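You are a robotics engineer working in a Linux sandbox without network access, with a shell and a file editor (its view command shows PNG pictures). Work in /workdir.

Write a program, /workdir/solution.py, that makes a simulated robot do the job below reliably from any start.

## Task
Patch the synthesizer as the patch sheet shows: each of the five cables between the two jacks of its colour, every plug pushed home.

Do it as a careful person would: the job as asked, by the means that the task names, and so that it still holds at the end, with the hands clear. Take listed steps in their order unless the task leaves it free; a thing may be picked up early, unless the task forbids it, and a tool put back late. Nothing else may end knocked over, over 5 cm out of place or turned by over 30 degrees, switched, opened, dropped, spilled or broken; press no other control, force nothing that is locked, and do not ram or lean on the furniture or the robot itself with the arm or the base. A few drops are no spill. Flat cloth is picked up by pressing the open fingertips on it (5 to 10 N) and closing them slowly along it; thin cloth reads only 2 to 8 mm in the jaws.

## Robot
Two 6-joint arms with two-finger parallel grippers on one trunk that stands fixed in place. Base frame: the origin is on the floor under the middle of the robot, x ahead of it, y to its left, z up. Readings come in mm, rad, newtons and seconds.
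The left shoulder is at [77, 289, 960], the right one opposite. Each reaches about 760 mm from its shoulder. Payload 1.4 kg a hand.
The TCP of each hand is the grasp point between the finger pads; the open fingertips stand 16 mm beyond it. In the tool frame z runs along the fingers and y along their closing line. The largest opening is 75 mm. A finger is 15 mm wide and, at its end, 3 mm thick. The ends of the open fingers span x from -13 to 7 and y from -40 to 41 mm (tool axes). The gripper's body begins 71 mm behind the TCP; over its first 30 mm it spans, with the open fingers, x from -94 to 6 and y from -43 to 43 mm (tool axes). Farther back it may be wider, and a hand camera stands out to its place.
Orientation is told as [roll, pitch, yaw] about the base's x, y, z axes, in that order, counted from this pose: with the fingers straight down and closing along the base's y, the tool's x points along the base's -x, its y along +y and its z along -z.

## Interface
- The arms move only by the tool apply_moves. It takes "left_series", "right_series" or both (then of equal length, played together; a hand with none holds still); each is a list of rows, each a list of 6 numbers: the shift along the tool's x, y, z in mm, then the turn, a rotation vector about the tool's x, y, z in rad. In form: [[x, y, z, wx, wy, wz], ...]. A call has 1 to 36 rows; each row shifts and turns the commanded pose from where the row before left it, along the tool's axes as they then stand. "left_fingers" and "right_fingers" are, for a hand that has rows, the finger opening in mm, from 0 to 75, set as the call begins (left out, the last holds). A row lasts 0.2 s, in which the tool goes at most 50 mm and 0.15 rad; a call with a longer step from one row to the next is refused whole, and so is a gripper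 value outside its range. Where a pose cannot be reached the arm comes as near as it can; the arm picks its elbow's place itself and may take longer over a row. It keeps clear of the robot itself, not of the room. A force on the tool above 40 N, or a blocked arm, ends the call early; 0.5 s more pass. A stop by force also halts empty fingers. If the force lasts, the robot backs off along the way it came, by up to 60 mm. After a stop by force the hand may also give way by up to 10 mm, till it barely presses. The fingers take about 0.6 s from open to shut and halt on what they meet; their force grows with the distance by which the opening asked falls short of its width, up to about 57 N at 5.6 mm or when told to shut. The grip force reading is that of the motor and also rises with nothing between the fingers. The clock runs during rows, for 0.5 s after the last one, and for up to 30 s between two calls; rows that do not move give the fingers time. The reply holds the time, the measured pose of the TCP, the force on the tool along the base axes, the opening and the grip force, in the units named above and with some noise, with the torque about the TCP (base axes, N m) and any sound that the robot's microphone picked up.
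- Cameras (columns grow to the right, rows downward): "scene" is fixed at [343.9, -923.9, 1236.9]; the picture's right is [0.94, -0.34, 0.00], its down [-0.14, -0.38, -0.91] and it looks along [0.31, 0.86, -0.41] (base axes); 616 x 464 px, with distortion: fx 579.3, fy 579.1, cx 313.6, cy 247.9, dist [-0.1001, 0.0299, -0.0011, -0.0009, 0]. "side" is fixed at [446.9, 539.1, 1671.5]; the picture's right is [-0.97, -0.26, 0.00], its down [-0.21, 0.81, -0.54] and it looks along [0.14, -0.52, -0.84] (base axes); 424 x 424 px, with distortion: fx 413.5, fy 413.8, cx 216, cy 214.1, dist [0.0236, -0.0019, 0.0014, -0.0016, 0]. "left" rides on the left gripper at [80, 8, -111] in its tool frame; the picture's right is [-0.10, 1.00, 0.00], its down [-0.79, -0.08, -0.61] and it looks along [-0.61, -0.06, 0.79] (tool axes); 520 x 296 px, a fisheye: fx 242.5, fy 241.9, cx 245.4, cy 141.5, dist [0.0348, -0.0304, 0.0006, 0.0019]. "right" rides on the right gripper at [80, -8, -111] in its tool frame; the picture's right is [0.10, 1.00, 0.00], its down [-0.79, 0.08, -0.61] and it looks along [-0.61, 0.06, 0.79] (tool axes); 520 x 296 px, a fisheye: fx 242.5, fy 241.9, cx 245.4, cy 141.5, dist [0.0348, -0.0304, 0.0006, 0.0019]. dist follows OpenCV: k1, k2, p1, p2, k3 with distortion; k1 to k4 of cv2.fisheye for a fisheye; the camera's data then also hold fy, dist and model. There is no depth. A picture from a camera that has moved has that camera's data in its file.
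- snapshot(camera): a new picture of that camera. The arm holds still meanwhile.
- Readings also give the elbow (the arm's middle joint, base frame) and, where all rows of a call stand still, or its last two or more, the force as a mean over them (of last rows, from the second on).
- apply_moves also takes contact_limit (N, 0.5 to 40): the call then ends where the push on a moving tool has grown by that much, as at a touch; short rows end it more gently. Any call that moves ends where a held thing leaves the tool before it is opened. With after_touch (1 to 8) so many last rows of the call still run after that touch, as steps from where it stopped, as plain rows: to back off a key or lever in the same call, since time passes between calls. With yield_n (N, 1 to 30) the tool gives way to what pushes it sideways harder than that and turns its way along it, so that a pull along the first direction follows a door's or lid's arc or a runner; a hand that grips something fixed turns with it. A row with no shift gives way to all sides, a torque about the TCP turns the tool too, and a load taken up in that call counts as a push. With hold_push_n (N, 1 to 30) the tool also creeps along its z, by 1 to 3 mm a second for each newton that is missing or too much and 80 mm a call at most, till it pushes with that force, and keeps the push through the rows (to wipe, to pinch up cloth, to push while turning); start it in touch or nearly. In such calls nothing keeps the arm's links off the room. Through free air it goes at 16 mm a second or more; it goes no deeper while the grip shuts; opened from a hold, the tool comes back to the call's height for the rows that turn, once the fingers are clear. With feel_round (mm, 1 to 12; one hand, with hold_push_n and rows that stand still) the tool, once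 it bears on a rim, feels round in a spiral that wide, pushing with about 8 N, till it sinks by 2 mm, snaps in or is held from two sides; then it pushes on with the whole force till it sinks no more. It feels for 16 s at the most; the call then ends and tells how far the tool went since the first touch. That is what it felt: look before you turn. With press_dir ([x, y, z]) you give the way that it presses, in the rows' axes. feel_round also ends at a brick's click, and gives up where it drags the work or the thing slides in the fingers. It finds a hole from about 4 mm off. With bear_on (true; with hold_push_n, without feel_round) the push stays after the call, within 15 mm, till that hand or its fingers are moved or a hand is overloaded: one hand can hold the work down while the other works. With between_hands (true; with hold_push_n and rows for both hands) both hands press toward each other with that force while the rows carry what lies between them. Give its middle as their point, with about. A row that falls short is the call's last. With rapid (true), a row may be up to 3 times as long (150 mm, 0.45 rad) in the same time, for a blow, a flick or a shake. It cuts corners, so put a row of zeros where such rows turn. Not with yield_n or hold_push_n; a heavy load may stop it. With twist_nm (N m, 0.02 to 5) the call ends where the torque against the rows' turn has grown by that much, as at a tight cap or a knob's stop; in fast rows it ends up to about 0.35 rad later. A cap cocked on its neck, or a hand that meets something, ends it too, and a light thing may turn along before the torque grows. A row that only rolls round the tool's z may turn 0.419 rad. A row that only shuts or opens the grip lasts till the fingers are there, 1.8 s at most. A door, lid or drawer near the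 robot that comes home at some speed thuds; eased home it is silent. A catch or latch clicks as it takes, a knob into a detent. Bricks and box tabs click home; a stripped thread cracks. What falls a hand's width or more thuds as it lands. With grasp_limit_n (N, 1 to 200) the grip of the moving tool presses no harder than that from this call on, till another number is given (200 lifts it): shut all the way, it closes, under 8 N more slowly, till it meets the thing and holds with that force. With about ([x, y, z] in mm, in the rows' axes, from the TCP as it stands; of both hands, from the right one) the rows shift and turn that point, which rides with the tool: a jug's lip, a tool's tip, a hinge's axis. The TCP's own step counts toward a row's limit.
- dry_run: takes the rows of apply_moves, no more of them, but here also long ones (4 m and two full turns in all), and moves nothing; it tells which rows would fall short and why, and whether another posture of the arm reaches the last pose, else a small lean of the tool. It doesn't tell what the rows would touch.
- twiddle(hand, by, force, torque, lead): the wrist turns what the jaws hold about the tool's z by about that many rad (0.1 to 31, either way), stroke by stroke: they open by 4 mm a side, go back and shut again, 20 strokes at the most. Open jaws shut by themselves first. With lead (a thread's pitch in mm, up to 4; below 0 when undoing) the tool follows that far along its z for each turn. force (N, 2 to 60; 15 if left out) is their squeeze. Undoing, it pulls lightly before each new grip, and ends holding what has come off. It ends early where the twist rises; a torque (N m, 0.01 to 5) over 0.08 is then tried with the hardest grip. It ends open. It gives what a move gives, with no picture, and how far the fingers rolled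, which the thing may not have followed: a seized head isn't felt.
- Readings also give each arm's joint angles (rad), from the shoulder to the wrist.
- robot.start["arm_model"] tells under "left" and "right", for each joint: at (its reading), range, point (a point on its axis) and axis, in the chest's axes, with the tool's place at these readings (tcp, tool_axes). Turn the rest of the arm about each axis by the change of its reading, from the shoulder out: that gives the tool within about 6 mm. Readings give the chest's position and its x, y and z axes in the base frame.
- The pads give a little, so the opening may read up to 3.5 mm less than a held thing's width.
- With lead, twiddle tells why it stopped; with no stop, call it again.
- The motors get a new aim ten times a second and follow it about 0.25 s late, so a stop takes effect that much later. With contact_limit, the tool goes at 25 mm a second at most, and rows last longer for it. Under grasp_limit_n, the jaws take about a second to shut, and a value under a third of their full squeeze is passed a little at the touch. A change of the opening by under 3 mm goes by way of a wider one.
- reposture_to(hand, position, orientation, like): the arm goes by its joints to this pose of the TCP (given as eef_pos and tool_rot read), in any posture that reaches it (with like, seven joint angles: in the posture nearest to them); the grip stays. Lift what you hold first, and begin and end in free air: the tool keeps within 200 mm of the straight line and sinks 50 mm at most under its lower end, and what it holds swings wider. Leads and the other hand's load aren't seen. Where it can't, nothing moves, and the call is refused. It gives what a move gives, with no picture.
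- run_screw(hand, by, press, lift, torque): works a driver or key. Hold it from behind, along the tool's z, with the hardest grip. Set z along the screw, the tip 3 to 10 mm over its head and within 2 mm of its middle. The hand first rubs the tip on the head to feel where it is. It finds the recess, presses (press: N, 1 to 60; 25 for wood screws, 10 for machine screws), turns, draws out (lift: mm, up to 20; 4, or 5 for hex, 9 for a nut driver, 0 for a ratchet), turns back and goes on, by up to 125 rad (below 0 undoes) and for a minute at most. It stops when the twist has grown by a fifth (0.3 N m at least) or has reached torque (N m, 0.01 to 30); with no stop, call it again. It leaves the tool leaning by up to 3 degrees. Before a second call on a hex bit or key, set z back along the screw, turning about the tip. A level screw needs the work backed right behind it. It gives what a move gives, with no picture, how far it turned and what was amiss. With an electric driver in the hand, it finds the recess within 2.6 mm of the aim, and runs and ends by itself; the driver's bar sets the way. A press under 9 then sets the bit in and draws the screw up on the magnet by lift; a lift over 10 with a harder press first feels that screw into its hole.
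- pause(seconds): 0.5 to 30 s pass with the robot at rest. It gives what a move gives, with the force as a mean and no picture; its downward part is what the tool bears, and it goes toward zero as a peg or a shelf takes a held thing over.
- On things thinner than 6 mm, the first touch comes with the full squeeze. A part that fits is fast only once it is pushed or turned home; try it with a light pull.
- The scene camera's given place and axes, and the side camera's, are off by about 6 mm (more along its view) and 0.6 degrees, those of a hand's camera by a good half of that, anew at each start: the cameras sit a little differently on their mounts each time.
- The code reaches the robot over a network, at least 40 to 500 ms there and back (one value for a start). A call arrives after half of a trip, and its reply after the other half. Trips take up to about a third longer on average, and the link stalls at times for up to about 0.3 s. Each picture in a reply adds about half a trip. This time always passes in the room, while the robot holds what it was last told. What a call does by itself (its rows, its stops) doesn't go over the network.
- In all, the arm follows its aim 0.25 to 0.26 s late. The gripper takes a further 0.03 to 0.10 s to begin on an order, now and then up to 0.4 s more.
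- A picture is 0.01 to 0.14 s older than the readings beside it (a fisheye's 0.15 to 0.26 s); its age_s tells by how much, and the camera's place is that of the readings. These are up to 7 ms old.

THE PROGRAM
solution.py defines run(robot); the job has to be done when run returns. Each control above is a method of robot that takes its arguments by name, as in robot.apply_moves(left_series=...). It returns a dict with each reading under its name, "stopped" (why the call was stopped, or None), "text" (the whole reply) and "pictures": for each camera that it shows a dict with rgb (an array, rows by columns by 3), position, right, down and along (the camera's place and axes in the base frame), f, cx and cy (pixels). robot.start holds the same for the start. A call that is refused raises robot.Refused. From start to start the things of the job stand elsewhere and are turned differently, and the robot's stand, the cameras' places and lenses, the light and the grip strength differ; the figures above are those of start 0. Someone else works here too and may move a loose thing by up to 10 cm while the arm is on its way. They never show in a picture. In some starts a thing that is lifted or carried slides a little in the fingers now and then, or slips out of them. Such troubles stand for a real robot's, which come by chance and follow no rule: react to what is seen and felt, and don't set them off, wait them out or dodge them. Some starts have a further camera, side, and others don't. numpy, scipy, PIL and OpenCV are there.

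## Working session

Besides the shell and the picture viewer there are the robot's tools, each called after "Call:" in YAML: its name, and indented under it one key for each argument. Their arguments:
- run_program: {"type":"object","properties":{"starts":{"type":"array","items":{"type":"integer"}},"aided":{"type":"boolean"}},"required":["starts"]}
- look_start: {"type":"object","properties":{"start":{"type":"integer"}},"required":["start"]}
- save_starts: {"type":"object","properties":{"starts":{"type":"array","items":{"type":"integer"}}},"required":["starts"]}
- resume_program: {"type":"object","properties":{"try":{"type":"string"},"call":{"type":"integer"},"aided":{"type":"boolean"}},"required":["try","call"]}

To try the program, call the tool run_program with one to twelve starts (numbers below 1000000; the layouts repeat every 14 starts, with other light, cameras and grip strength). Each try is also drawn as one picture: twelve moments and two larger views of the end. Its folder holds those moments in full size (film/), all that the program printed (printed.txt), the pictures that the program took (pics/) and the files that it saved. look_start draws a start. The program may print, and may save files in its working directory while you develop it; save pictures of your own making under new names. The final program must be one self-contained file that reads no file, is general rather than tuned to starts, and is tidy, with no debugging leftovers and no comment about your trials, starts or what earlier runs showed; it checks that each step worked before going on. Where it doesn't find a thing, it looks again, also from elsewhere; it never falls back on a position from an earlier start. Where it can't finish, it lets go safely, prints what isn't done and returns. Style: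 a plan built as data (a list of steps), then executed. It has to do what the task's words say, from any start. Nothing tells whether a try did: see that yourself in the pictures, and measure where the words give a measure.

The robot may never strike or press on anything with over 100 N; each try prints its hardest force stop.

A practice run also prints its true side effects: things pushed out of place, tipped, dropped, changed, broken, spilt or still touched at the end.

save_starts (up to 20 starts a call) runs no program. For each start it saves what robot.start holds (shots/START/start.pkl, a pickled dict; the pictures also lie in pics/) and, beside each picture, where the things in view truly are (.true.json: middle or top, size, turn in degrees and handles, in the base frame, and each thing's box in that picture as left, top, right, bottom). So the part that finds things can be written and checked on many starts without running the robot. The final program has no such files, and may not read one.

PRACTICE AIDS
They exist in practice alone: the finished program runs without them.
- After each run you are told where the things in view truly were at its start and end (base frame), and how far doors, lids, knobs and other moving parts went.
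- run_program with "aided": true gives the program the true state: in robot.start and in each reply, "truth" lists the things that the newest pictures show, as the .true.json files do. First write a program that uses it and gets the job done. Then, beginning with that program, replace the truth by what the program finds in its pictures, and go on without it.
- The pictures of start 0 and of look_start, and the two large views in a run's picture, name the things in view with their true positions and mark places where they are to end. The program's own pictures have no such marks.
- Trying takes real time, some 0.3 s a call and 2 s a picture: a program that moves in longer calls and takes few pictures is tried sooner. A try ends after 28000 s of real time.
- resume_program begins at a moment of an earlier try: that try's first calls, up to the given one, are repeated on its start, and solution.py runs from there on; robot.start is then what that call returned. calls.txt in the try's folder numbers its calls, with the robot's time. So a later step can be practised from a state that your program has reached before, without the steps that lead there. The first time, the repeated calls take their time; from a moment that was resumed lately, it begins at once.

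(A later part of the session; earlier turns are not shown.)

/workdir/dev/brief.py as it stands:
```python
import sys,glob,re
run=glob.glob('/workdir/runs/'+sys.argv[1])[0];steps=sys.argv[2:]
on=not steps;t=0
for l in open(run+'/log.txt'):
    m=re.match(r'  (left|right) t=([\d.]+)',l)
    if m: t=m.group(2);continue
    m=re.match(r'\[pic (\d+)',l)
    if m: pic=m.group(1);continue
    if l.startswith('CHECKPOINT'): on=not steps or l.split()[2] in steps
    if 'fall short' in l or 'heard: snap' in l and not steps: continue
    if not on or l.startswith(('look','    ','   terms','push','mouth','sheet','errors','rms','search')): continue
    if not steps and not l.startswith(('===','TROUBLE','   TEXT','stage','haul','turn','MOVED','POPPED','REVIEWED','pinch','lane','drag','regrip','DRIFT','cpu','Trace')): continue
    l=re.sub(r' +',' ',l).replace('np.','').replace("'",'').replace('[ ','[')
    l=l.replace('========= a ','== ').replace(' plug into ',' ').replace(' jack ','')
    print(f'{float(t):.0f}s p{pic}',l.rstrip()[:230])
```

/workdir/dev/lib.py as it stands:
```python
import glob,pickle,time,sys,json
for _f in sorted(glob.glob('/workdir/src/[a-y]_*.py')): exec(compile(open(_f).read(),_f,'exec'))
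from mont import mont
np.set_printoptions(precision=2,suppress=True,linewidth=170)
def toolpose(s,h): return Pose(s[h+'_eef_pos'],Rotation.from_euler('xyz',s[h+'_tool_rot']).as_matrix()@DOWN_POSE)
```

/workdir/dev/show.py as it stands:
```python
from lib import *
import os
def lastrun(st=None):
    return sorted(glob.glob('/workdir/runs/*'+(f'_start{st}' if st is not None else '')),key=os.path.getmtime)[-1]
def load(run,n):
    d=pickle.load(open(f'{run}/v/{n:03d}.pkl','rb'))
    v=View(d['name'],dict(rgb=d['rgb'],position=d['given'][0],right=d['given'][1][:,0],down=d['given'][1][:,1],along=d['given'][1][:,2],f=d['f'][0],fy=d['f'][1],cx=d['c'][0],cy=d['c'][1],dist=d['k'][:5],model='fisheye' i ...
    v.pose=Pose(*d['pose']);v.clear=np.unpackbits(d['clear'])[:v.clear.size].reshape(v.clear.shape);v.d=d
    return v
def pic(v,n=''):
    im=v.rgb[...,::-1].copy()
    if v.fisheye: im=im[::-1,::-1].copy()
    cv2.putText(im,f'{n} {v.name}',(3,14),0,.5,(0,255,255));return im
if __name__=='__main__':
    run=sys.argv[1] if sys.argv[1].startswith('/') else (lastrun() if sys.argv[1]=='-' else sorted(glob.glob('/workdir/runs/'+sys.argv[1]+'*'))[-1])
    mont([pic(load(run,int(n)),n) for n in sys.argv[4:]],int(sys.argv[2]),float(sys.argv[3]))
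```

```bash
cd /workdir/src; cat z_run.py; cd ../dev; python seg.py 027_start2009 148 260 | cut -c1-220
```

```text
# ---------------------------------------------------------------- the plan

Step = namedtuple("Step", "text action colour jack")
MOST_TRIES, MOST_TO_BRING_OUT = 26, 8  # for each cable
MOST_TIME = 5000.  # seconds


def prepare(bench):
    """Find the synthesizer, calibrate both arms on it, see where the cables lie and read the sheet."""
    first_views = [bench.picture(name) for name in bench.fixed]
    bench.find_panel(first_views)
    for view in first_views:
        bench.balance(view)
    for arm in bench.arms.values():
        bench.calibrate(arm)
    bench.settle_frames()
    bench.patch = bench.read_sheet(first_views + bench.survey())
    bench.behind = {colour for colour in bench.patch if all(map(bench.lies_behind, bench.lying[colour]))}
    bench.order = cable_order(bench)


def loose_side(bench, colour):
    """How far to the left of the panel's middle a cable's loose plugs lie."""
    return np.mean([bench.from_above(plug.middle)[1] for plug in bench.lying[colour]] or [0])


def cable_order(bench):
    """The cables on the side that those from behind will span, the inner one first; then those; then the rest."""
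    side = np.sign(sum(jack_place(jack)[1] for colour in bench.behind for jack in bench.patch[colour]) or 1)
    beside = sorted(set(bench.patch) - bench.behind, key=lambda colour: abs(loose_side(bench, colour)))
    first = [colour for colour in beside if side * loose_side(bench, colour) > 0]
    return list(dict.fromkeys(first + sorted(bench.behind) + beside))


def make_plan(bench):
    """The steps that are left.

    Cables are brought out from behind the synthesizer while the panel is bare. Then it goes cable by cable, the
    nearer jack first; but an IN jack waits for the OUT jack that it would bar. A look at all plugs comes last.
    """
    wanted, plan = {}, []
    for colour in bench.order:
        side = np.sign(loose_side(bench, colour))
        for jack in sorted(bench.patch[colour], key=lambda jack: -side * jack_place(jack)[1]):
            if jack not in bench.home:
                wanted[jack] = colour
        if colour in bench.behind:
            outer = max(bench.patch[colour], key=lambda jack: abs(jack_place(jack)[1]))
            plan.append(Step(f"the {colour} cable out from behind the synthesizer", bench.bring_out, colour, outer))
    while wanted:
        jack = next(jack for jack in wanted if jack[0] == "OUT" or ("OUT", jack[1]) not in wanted)
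        colour = wanted.pop(jack)
        plan.append(Step(f"a {colour} plug into {jack[0]} jack {jack[1] + 1}", bench.plug_in, colour, jack))
    if plan or not bench.checked:
        plan.append(Step("a look at all plugs", bench.check_all, None, None))
    return plan


def postpone(bench, colour):
    """Let the next unfinished cable go first."""
    order = bench.order
    later = [other for other in order[order.index(colour) + 1:] if not bench.home.issuperset(bench.patch[other])]
    if later:
        order.remove(colour)
        order.insert(order.index(later[0]) + 1, colour)


def attempt(bench, step):
    """Try a step once, and clear up if it fails. Tells whether it is done."""
    try:
        return step.action(step.colour, step.jack)
    except (Trouble, ArithmeticError, LookupError, ValueError, TypeError, AttributeError) as trouble:
        log("TROUBLE", trouble, "" if isinstance(trouble, Trouble) else __import__("traceback").format_exc())  # DEV
        print(f"{step.text}: {trouble}")
        bench.recover(step.colour, step.jack)
        bench.setbacks[step.colour] += 1
        if step.action == bench.plug_in and (isinstance(trouble, Blocked) or bench.setbacks[step.colour] % 5 == 0):
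            postpone(bench, step.colour)
        return False


def carry_out(bench, plan, tries):
    """Do the steps in turn, till one is not done or undoes an earlier one."""
    for step in plan:
        checkpoint(bench, tries)  # DEV
        log("=========", step.text)  # DEV
        done = attempt(bench, step)
        tries[step.colour] += 1
        if tries[step.colour] >= MOST_TO_BRING_OUT:
            bench.behind.discard(step.colour)
        if tries[step.colour] >= MOST_TRIES and step.colour in bench.order and not done:
            bench.order.remove(step.colour)
        if not bench.review() or not done:
            return


def work(bench, tries):
    while bench.ear.time < MOST_TIME and (plan := make_plan(bench)):
        carry_out(bench, plan, tries)


def run(robot):
    bench = Patcher(robot)
    try:
        prepare(bench)
        work(bench, Counter())
    except Trouble as trouble:
        print(trouble)
    if bench.panel:
        bench.free_hands()
    left = [f"a {colour} plug into {row} jack {column + 1}" for colour, jacks in bench.patch.items()
            for row, column in jacks if (row, column) not in bench.home]
    print("Not done: " + "; ".join(left or ["the whole patch"]) if left or not bench.patch else "All plugs are home.")
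 left t=157.4 rows=22 at=[320.5 462.4 985.7] err=[0.5 2.5 -0.1] F=[1.5 0.1 0.3] w=0.0 {} g=43.4
 right t=161.3 rows=15 at=[591.4 -127.5 898.2] err=[3.2 0.5 2.4] F=[-3.9 -0.6 -0.8] w=0.0 {} g=44.2
[pic 23 right]
look right (27, ([0.2, 0.2, 0.4, 0.2, 0.1, -0. ]))
 right t=166.6 rows=15 at=[321. -459.3 985.8] err=[1. 0.7 -0. ] F=[-1.9 0.7 -0.5] w=0.0 {} g=44.1
 left t=171.2 rows=18 at=[501.4 -37.1 938.2] err=[3.2 0.9 2.4] F=[-3.9 2.8 -1.2] w=0.0 {} g=42.8
[pic 24 left]
look left (23, ([0.1, -0.6, 0.8, -0.2, 0.2, -0. ]))
 purple at [181.5 50.6 -45.5] heading 106 rise 0 evidence 1.47
 purple at [143.2 49. -45.4] heading 107 rise 0 evidence 1.42
 purple at [100.3 185.8 -45.5] heading -65 rise -0 evidence 0.08
 purple at [262.8 90.1 -9. ] heading -171 rise 33 evidence 0.15
LYING purple [[181.5 50.6 -45.5] head 106 rise 0 ev 1.5, [143.2 49. -45.4] head 108 rise 0 ev 1.4] TRUE []
grasp left lean -40 roll -30 skew 0 bite 1.8 direct False cost 20.4 room 2.7 open 28.0 deeper 0.0 clutter 0/149
 cheapest 10.5
haul left at [12. -72. 6.] heading 90 rise 0 roll 0 lean -40 room 13 other [-58. -72.] cost 10.5
grasp right lean 140 roll -35 skew -24 bite 1.1 direct False cost 23.3 room 5.9 open 24.0 deeper 0.0 clutter 16/149
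 cheapest 9.4
haul right at [-23. -515. -54.5] heading 0 rise 0 roll 0 lean 140 room 13 other [-23. -445.] cost 9.4
 left t=183.5 rows=10 at=[606.2 195.4 855.7] err=[2.6 -0.7 -0.1] F=[-3.5 -0.3 0. ] w=0.0 {} g=43.1
[pic 25 left]
look left (43, ([-1.5, 0.5, -0.8, -0. , 0.1, -0.2]))
 left t=187.4 rows=10 at=[543.5 105.9 893.5] err=[-0.1 -0.2 -2.3] F=[-0.2 -0.1 -0.8] w=0.0 {} g=43.3
[pic 26 left]
look left (38, ([1. , 1.6, -0. , 0.2, -0. , 0.2]))
trace 54 (float64(177.57891877024505), ([130.7, 226.1, -49.5]))
pinch left at [130.7 226.1 -51.5] tilt 32 yaw -4 cost 1.3 room 14
 cheapest 13.8
lane [([-58., 96.]), ([12., 96.])] heading -90 yaw -6
 left t=193.6 rows=8 at=[631.4 176.5 799.3] err=[0.7 -0.1 4.3] F=[-0.7 0.5 0.6] w=28.1 {left_fingers: 28.0} g=0.1
 left t=195.4 rows=6 at=[648.3 174. 771. ] err=[0.7 -1.3 3.1] F=[-3.4 1.5 0.5] w=28.1 {} g=0.1
 left t=197.7 rows=8 at=[642.4 176.3 757. ] err=[5. -2.3 9.4] F=[-0.4 -0.6 8.7] w=28.1 {} g=0.0
set down off by [-9.5 1.3 -4.1 0. 1.9 0.1]
 left t=199.6 rows=5 at=[642.7 176.8 756.7] err=[5.3 -1.8 9.1] F=[-4.2 0.2 7.4] w=2.9 {grasp_limit_n: 200, left_fingers: 0.0} g=57.5
 left t=201.7 rows=7 at=[630.6 175.1 792.8] err=[-0.1 -1.5 -2.3] F=[4. -1.8 -0.8] w=2.6 {} g=58.2
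 left t=206.5 rows=20 at=[553.7 194.1 1066.4] err=[-0.2 -1.5 -2.9] F=[0.3 0.2 -0.7] w=2.6 {} g=57.8
 left t=209.4 rows=10 at=[494.7 92. 1068.2] err=[-0. 0.1 -1.1] F=[-1.3 0.5 -1.6] w=2.6 {} g=58.5
 left t=212.7 rows=13 at=[494.2 92.9 1053.3] err=[-0.5 1. -3.4] F=[2. -1.5 0.4] w=2.6 {} g=58.0
 left t=219.0 rows=28 at=[494.2 -129.7 852.5] err=[0.6 -1.7 3.8] F=[-2.6 2.3 -0.1] w=2.6 {} g=58.2
 left t=220.9 rows=5 at=[494.6 -129.5 852.9] err=[1. -1.5 4.2] F=[-2.2 2. -0.7] w=27.6 {grasp_limit_n: 200, left_fingers: 28.0} g=0.6
 left t=222.5 rows=5 at=[469. -125.6 879.7] err=[2.2 -0.6 1.5] F=[2.3 -2.6 -0.5] w=27.6 {} g=0.1
========= the purple cable out from behind the synthesizer
 cheapest 18.6
haul left at [-53.9 422.2 -54.5] heading 15 rise 0 roll 0 lean 100 room 39 other [-72.1 489.8] cost 18.6
 left t=231.8 rows=21 at=[351.5 44.3 854.6] err=[0.6 -1.1 -1.2] F=[1.4 -1.2 0.1] w=0.5 {left_fingers: 0.0} g=57.6
[pic 27 left]
look left (20, ([-2.9, -3. , 0.2, -0.1, 0.1, -0.2]))
 left t=235.8 rows=10 at=[471.3 76. 896.6] err=[0.5 0.6 0.8] F=[-3. 0.9 -0.1] w=0.5 {} g=58.1
[pic 28 left]
look left (33, ([-0.8, -1.7, 0.8, -0.3, 0. , -0.1]))
 purple at [10.6 52.9 6.2] heading 174 rise -0 evidence 0.01
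 purple at [-36.8 73.6 18.1] heading -155 rise -14 evidence 0.77
 purple at [-57.1 60.4 5.9] heading 2 rise 0 evidence 0.41
 purple at [-79.3 40.6 -45.5] heading 158 rise -0 evidence 0.14
 purple at [-155.6 -56.1 -107.1] heading 171 rise -0 evidence 0.15
 purple at [-147.5 -104.2 -71.5] heading -60 rise 0 evidence 0.00
 purple at [-66.8 49.9 -7.3] heading -3 rise 5 evidence -0.78
 purple at [-80.9 45.7 -26.9] heading -10 rise 45 evidence 0.05
 purple at [-74.9 56.4 -37.6] heading -92 rise 0 evidence -0.08
 purple at [-150.7 -48.1 -99.5] heading 167 rise 1 evidence 0.04
 purple at [-143. -32.5 -86.4] heading 104 rise 32 evidence 0.07
 purple at [-122.6 -77.7 -54.5] heading 85 rise -0 evidence -0.16
 purple at [-153.8 -97.6 -54.5] heading -92 rise -0 evidence -0.53
 left t=243.6 rows=23 at=[486.7 -7.6 898.1] err=[-0.2 -0.7 2.3] F=[-3.2 3.3 -0.6] w=0.7 {} g=58.1
[pic 29 left]
look left (21, ([-0.7, -0.3, 0.2, -0.1, 0.1, 0.1]))
 purple at [-34.3 60.2 6.3] heading 178 rise 0 evidence 0.71
 purple at [7.4 56.4 11. ] heading 178 rise -7 evidence -0.39
 purple at [2.1 37.2 -51.5] heading 19 rise 10 evidence -1.29
 purple at [-6.8 35.2 -46.9] heading 16 rise 2 evidence -0.85
 purple at [156.3 126. -38.4] heading -141 rise -47 evidence 0.45
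 purple at [91.7 84.1 -45.4] heading -147 rise -0 evidence -0.45
 purple at [105.5 92.9 -45.4] heading -144 rise -0 evidence -0.33
 purple at [252.2 97.9 -45.5] heading 0 rise 0 evidence 0.00
 purple at [-13.5 43.1 -28.6] heading 78 rise 5 evidence -0.67
 purple at [-11.9 35.2 -19.1] heading 82 rise 0 evidence -0.86
 purple at [-6.8 36.3 -42.2] heading 12 rise 42 evidence -0.09
 purple at [-17.5 36.3 -13.7] heading 92 rise 0 evidence -0.99
 purple at [155.9 125.4 -37.7] heading -138 rise -54 evidence 0.44
 purple at [157.2 126.1 -38.9] heading -140 rise -38 evidence 0.50
LYING purple [] TRUE []
 TEXT [heard: thud, thud]
 left t=250.2 rows=17 at=[321.7 461.3 982.7] err=[1.7 1.3 -3.2] F=[-1.5 -0.9 -1.9] w=0.7 {} g=58.0
 right t=254.3 rows=16 at=[524.3 -83.1 899.3] err=[0.9 -2.4 3.4] F=[-2.8 -0.7 -0.1] w=0.0 {} g=44.2
[pic 30 right]
look right (27, ([-0.4, 1.1, 0.3, 0.4, 0.1, -0.1]))
 right t=258.8 rows=12 at=[403.4 -80.2 895.5] err=[0.1 0.5 -0.3] F=[1.5 2.2 1. ] w=0.0 {} g=44.2
[pic 31 right]
look right (31, ([-2. , 1.2, 0.1, 0.4, 0.2, 0.2]))
 purple at [2.1 37.2 -51.5] heading 19 rise 10 evidence -1.29
 purple at [-6.8 35.2 -46.9] heading 16 rise 2 evidence -0.85
 purple at [91.3 83.7 -45.4] heading -146 rise -0 evidence -0.45
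 purple at [-206.7 622.6 -54.5] heading 0 rise 0 evidence 0.00
 purple at [101. 90.6 -45.4] heading -143 rise -0 evidence -0.37
 purple at [57.4 23. -33.8] heading 105 rise 5 evidence -0.67
 purple at [71.5 12. -40.5] heading 111 rise 1 evidence -0.52
 purple at [-282.7 638. -54.5] heading 0 rise 0 evidence 0.00
 purple at [-13.5 43.1 -28.6] heading 78 rise 5 evidence -0.67
 purple at [-11.9 35.2 -19.1] heading 82 rise 0 evidence -0.86
 purple at [-6.8 36.3 -42.2] heading 12 rise 42 evidence -0.09
 purple at [-17.5 36.3 -13.7] heading 92 rise 0 evidence -0.99
 purple at [86.2 79.5 -45.4] heading -130 rise -0 evidence -0.50
 purple at [55.7 81.2 -24.5] heading -101 rise -0 evidence -0.44
 purple at [-206.8 637.6 -54.5] heading 0 rise 0 evidence 0.00
 purple at [-206.6 607.6 -54.5] heading 0 rise 0 evidence 0.00
 purple at [101.2 90.8 -45.4] heading -140 rise -0 evidence -0.41
 purple at [88.2 81.8 -45.4] heading -139 rise -0 evidence -0.47
 purple at [29.9 28.9 -11.2] heading 85 rise -3 evidence -0.96
 purple at [41.4 28. -8. ] heading -56 rise 0 evidence -0.50
 purple at [32.2 6.1 -9.8] heading -95 rise 0 evidence -0.44
 purple at [56.1 18.1 -22. ] heading 124 rise -0 evidence -0.89
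LYING purple [] TRUE []
```

```bash
cd /workdir/dev; ls ../runs/027_start2009 ../runs/027_start2009/film | head -60; ls ../runs/027_start2009/pics | head -70 | tr '\n' ' '; python show.py 027_start2009 3 1.0 22 24 25 26 27 28 29 30 31
```

```text
../runs/027_start2009:
calls.txt
ck_1055.pkl
ck_1127.pkl
ck_114.pkl
ck_1199.pkl
ck_192.pkl
ck_270.pkl
ck_342.pkl
ck_414.pkl
ck_486.pkl
ck_558.pkl
ck_599.pkl
ck_60.pkl
ck_639.pkl
ck_687.pkl
ck_765.pkl
ck_839.pkl
ck_84.pkl
ck_911.pkl
ck_983.pkl
film
film.png
log.txt
pics
printed.txt
solution.py
v

../runs/027_start2009/film:
00_0s.png
01_46s.png
02_123s.png
03_202s.png
04_327s.png
05_507s.png
06_775s.png
07_960s.png
08_1188s.png
09_1463s.png
10_1906s.png
11_2232s.png
000_left.json 000_left.png 000_right.json 000_right.png 000_scene.json 000_scene.png 000_side.json 000_side.png 003_scene.json 003_scene.png 004_side.json 004_side.png 010_left.json 010_left.png 014_left.json 014_left.png 018_left.json 018_left.png 021_left.json 021_left.png 025_left.json 025_left.png 031_right.json 031_right.png 034_right.json 034_right.png 038_right.json 038_right.png 041_right.json 041_right.png 045_right.json 045_right.png 052_left.json 052_left.png 055_left.json 055_left.png 061_right.json 061_right.png 066_right.json 066_right.png 069_right.json 069_right.png 073_right.json 073_right.png 077_right.json 077_right.png 083_left.json 083_left.png 087_left.json 087_left.png 093_right.json 093_right.png 1000_left.json 1000_left.png 1003_left.json 1003_left.png 1006_left.json 1006_left.png 1009_left.json 1009_left.png 1014_right.json 1014_right.png 1017_right.json 1017_right.png 1020_right.json 1020_right.png 1023_right.json 1023_right.png 1028_left.json 1028_left.png 
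```

View /workdir/dev/m.png

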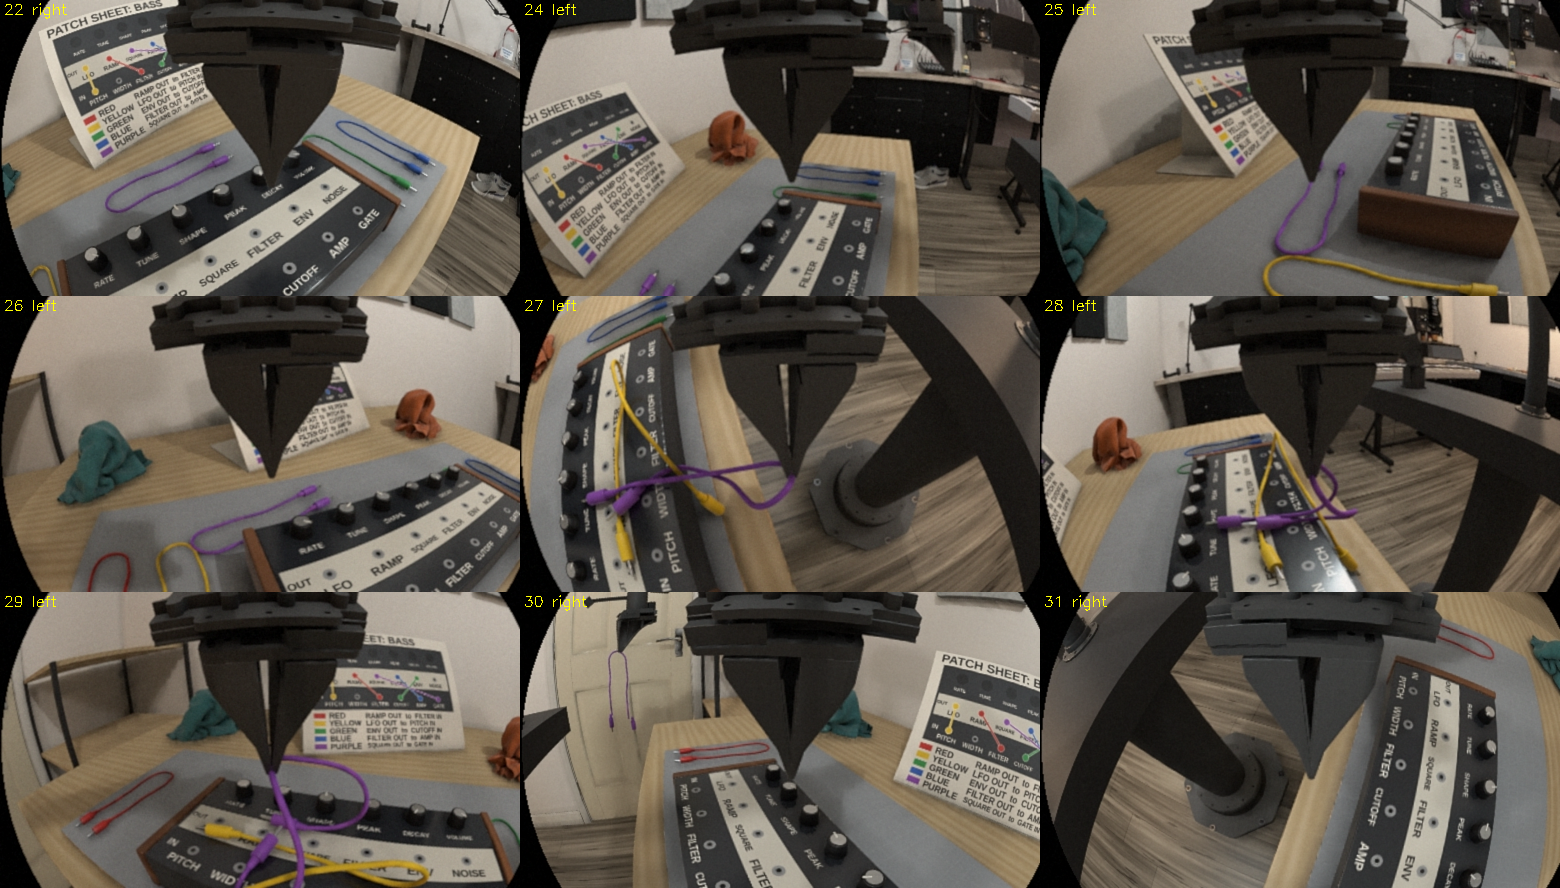

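```bash
cd /workdir/dev; python brief.py 027_start2007 | head -80 | cut -c1-200
```

```text
99s p18 ========= the purple cable out from behind the synthesizer
99s p18 haul left at [-53.9 422.2 -54.5] heading 15 rise 0 roll 0 lean 100 room 39 other [-72.1 489.8] cost 18.5
123s p20 haul right at [-23. -515. -54.5] heading -0 rise 0 roll 0 lean 140 room 13 other [-23. -445.] cost 9.4
123s p20 haul right at [-0.5 -510.3 -54.5] heading -30 rise 0 roll 0 lean 130 room 36 other [34.5 -449.7] cost 9.2
137s p22 pinch left at [189.6 104.8 -51.5] tilt 52 yaw -35 cost 3.5 room 4
137s p22 lane [array([12., -72.]), array([-58., -72.])] heading 90 yaw -8
137s p22 drag left from [186.4 93.2 -51.5] to [127.9 224.8 -51.5] tilt 45 roll 38 upright 0.3
155s p22 ========= the purple cable out from behind the synthesizer
155s p22 haul left at [-53.9 422.2 -54.5] heading 15 rise 0 roll 0 lean 100 room 39 other [-72.1 489.8] cost 18.5
179s p24 haul left at [12. -72. 6.] heading 90 rise 0 roll 0 lean -40 room 13 other [-58. -72.] cost 10.5
179s p24 haul right at [-23. -515. -54.5] heading -0 rise 0 roll 0 lean 140 room 13 other [-23. -445.] cost 9.4
195s p26 pinch left at [130.8 227.9 -51.5] tilt 28 yaw -4 cost 1.2 room 18
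195s p26 lane [array([-58., 96.]), array([12., 96.])] heading -90 yaw -7
232s p26 ========= the purple cable out from behind the synthesizer
232s p26 haul left at [-53.9 422.2 -54.5] heading 15 rise 0 roll 0 lean 100 room 39 other [-72.1 489.8] cost 18.5
242s p27 DRIFT (float64(5.913678775808978), float64(1.7452591008619842)) 18
246s p28 haul left at [-53.9 422.2 -54.5] heading 15 rise 0 roll 0 lean 120 room 33 other [-72.1 489.8] cost 18.5
246s p28 haul right at [-12.1 -513.8 -49.9] heading -15 rise 20 roll 0 lean 80 room 55 other [6.1 -446.2] cost 9.9
246s p28 haul left at [-53.9 422.2 -54.5] heading 15 rise 0 roll 0 lean 80 room 34 other [-72.1 489.8] cost 18.5
246s p28 haul right at [-25.5 -558.3 -49.9] heading 30 rise 20 roll 0 lean -70 room 57 other [-60.5 -497.7] cost 12.3
313s p29 ========= the purple cable out from behind the synthesizer
313s p29 haul left at [-53.9 422.2 -54.5] heading 15 rise 0 roll 0 lean 100 room 39 other [-72.1 489.8] cost 18.5
324s p31 == green OUT5
403s p37 regrip [-0.6 0.7 -0.4]
415s p37 == blue IN5
524s p47 regrip [-0.1 0.8 0.2]
536s p47 == blue OUT4
610s p53 regrip [1. 0.4 0.3]
621s p53 == green IN4
720s p61 regrip [0.1 0.3 -0. ]
733s p61 == purple IN6
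765s p64 TROUBLE the plugs body is not in the jaws (they read 6.6 mm)
770s p64 == purple IN6
938s p73 regrip [-0.1 1.6 -0.7]
949s p73 == purple OUT3
986s p76 TROUBLE the plugs body is not in the jaws (they read 2.1 mm)
994s p76 == purple OUT3
1028s p79 TROUBLE the plugs body is not in the jaws (they read 16.5 mm)
1036s p79 == purple OUT3
1071s p83  TEXT [heard: pop]
1137s p88  TEXT [stopped in row 16 (right hand): the force on the tool passed its limit at 43 N (the readings are from after the stop); the commanded pose is now the measured one]
1142s p88 TROUBLE the right arm was stopped: stopped in row 16 (right hand): the force on the tool passed its limit at 43 N (the readings are from after the stop); the commanded pose is now the measur
1166s p88 stage right at [-43. -360. -45.5] heading 90 rise 0 roll 0 lean 86 room 46 cost 4.2
1249s p96 POPPED [(IN, 5)] {(IN, 3): float64(-0.8712064063386151), (IN, 4): float64(1.2524253598069208), (IN, 5): 99.0, (OUT, 3): float64(0.7573316770161682), (OUT, 4): 3.0}
1249s p96 == purple IN6
1280s p99 TROUBLE the plug does not stand in its
1287s p99 == yellow OUT1
1383s p107 == yellow IN1
1537s p120 == purple IN6
1648s p128 DRIFT (float64(43.46995616403399), float64(2.3955330477788266)) 21
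1648s p128 MOVED [-34.1 -26.9 2.4 -0. 0. 0.1]
1685s p132 TROUBLE something holds the right arm back
1690s p132 haul right at [-13.3 -294.5 -40.9] heading -120 rise 20 roll 0 lean 47 room 32 other [47.3 -329.5] cost 5.1
1690s p132  TEXT [heard: pop]
1721s p133 DRIFT (float64(131.44815710935413), float64(11.793808130235703)) 9
1726s p134 DRIFT (float64(135.57948893980884), float64(34.525226198506026)) 29
1739s p135 DRIFT (float64(107.91952826152115), float64(35.95492498988985)) 5
1747s p136 DRIFT (float64(136.2205679579871), float64(34.94685837770368)) 15
1752s p137 DRIFT (float64(98.36988454846808), float64(17.17661998612438)) 6
1752s p137 POPPED [(IN, 0)] {(IN, 0): 99.0, (IN, 3): 99.0, (IN, 4): 99.0, (OUT, 0): 99.0, (OUT, 3): 99.0, (OUT, 4): 99.0}
1752s p137 == yellow IN1
1765s p138 DRIFT (float64(127.92559517829532), float64(14.166432114126824)) 10
1770s p139 DRIFT (float64(136.0283861208676), float64(34.55680586187769)) 27
1782s p140 DRIFT (float64(135.76064820011362), float64(44.24333889106006)) 6
1782s p140 TROUBLE the plug does not stand in its
1789s p140 == yellow IN1
1800s p142 DRIFT (float64(110.27985246294692), float64(22.681733595086097)) 5
1827s p144  TEXT [heard: pop]
1844s p146 DRIFT (float64(119.98754610839136), float64(27.558680478092274)) 10
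1858s p148 DRIFT (float64(120.74818602763837), float64(27.563926057360785)) 23
1865s p149 TROUBLE the plug does not show in the hand
1875s p149 stage right at [17. 264. -45.5] heading 165 rise 0 roll -20 lean 60 room 13 cost 12.7
1921s p150 DRIFT (float64(103.10701736855242), float64(29.586124683702316)) 7
1928s p151 DRIFT (float64(120.7450868546758), float64(28.320278526389913)) 24
1940s p152 DRIFT (float64(123.32275027718731), float64(27.763598963698037)) 20
1944s p153 DRIFT (float64(122.43117821300353), float64(28.08070701141744)) 24
1951s p154 DRIFT (float64(121.92684927214454), float64(27.51309425530127)) 13
1951s p154 POPPED [(IN, 3)] {(IN, 3): 99.0, (IN, 4): 99.0, (OUT, 0): 99.0, (OUT, 3): 99.0, (OUT, 4): 99.0}
1951s p154 == green IN4
1963s p155 DRIFT (float64(103.2000337953275), float64(29.390247452482615)) 7
```

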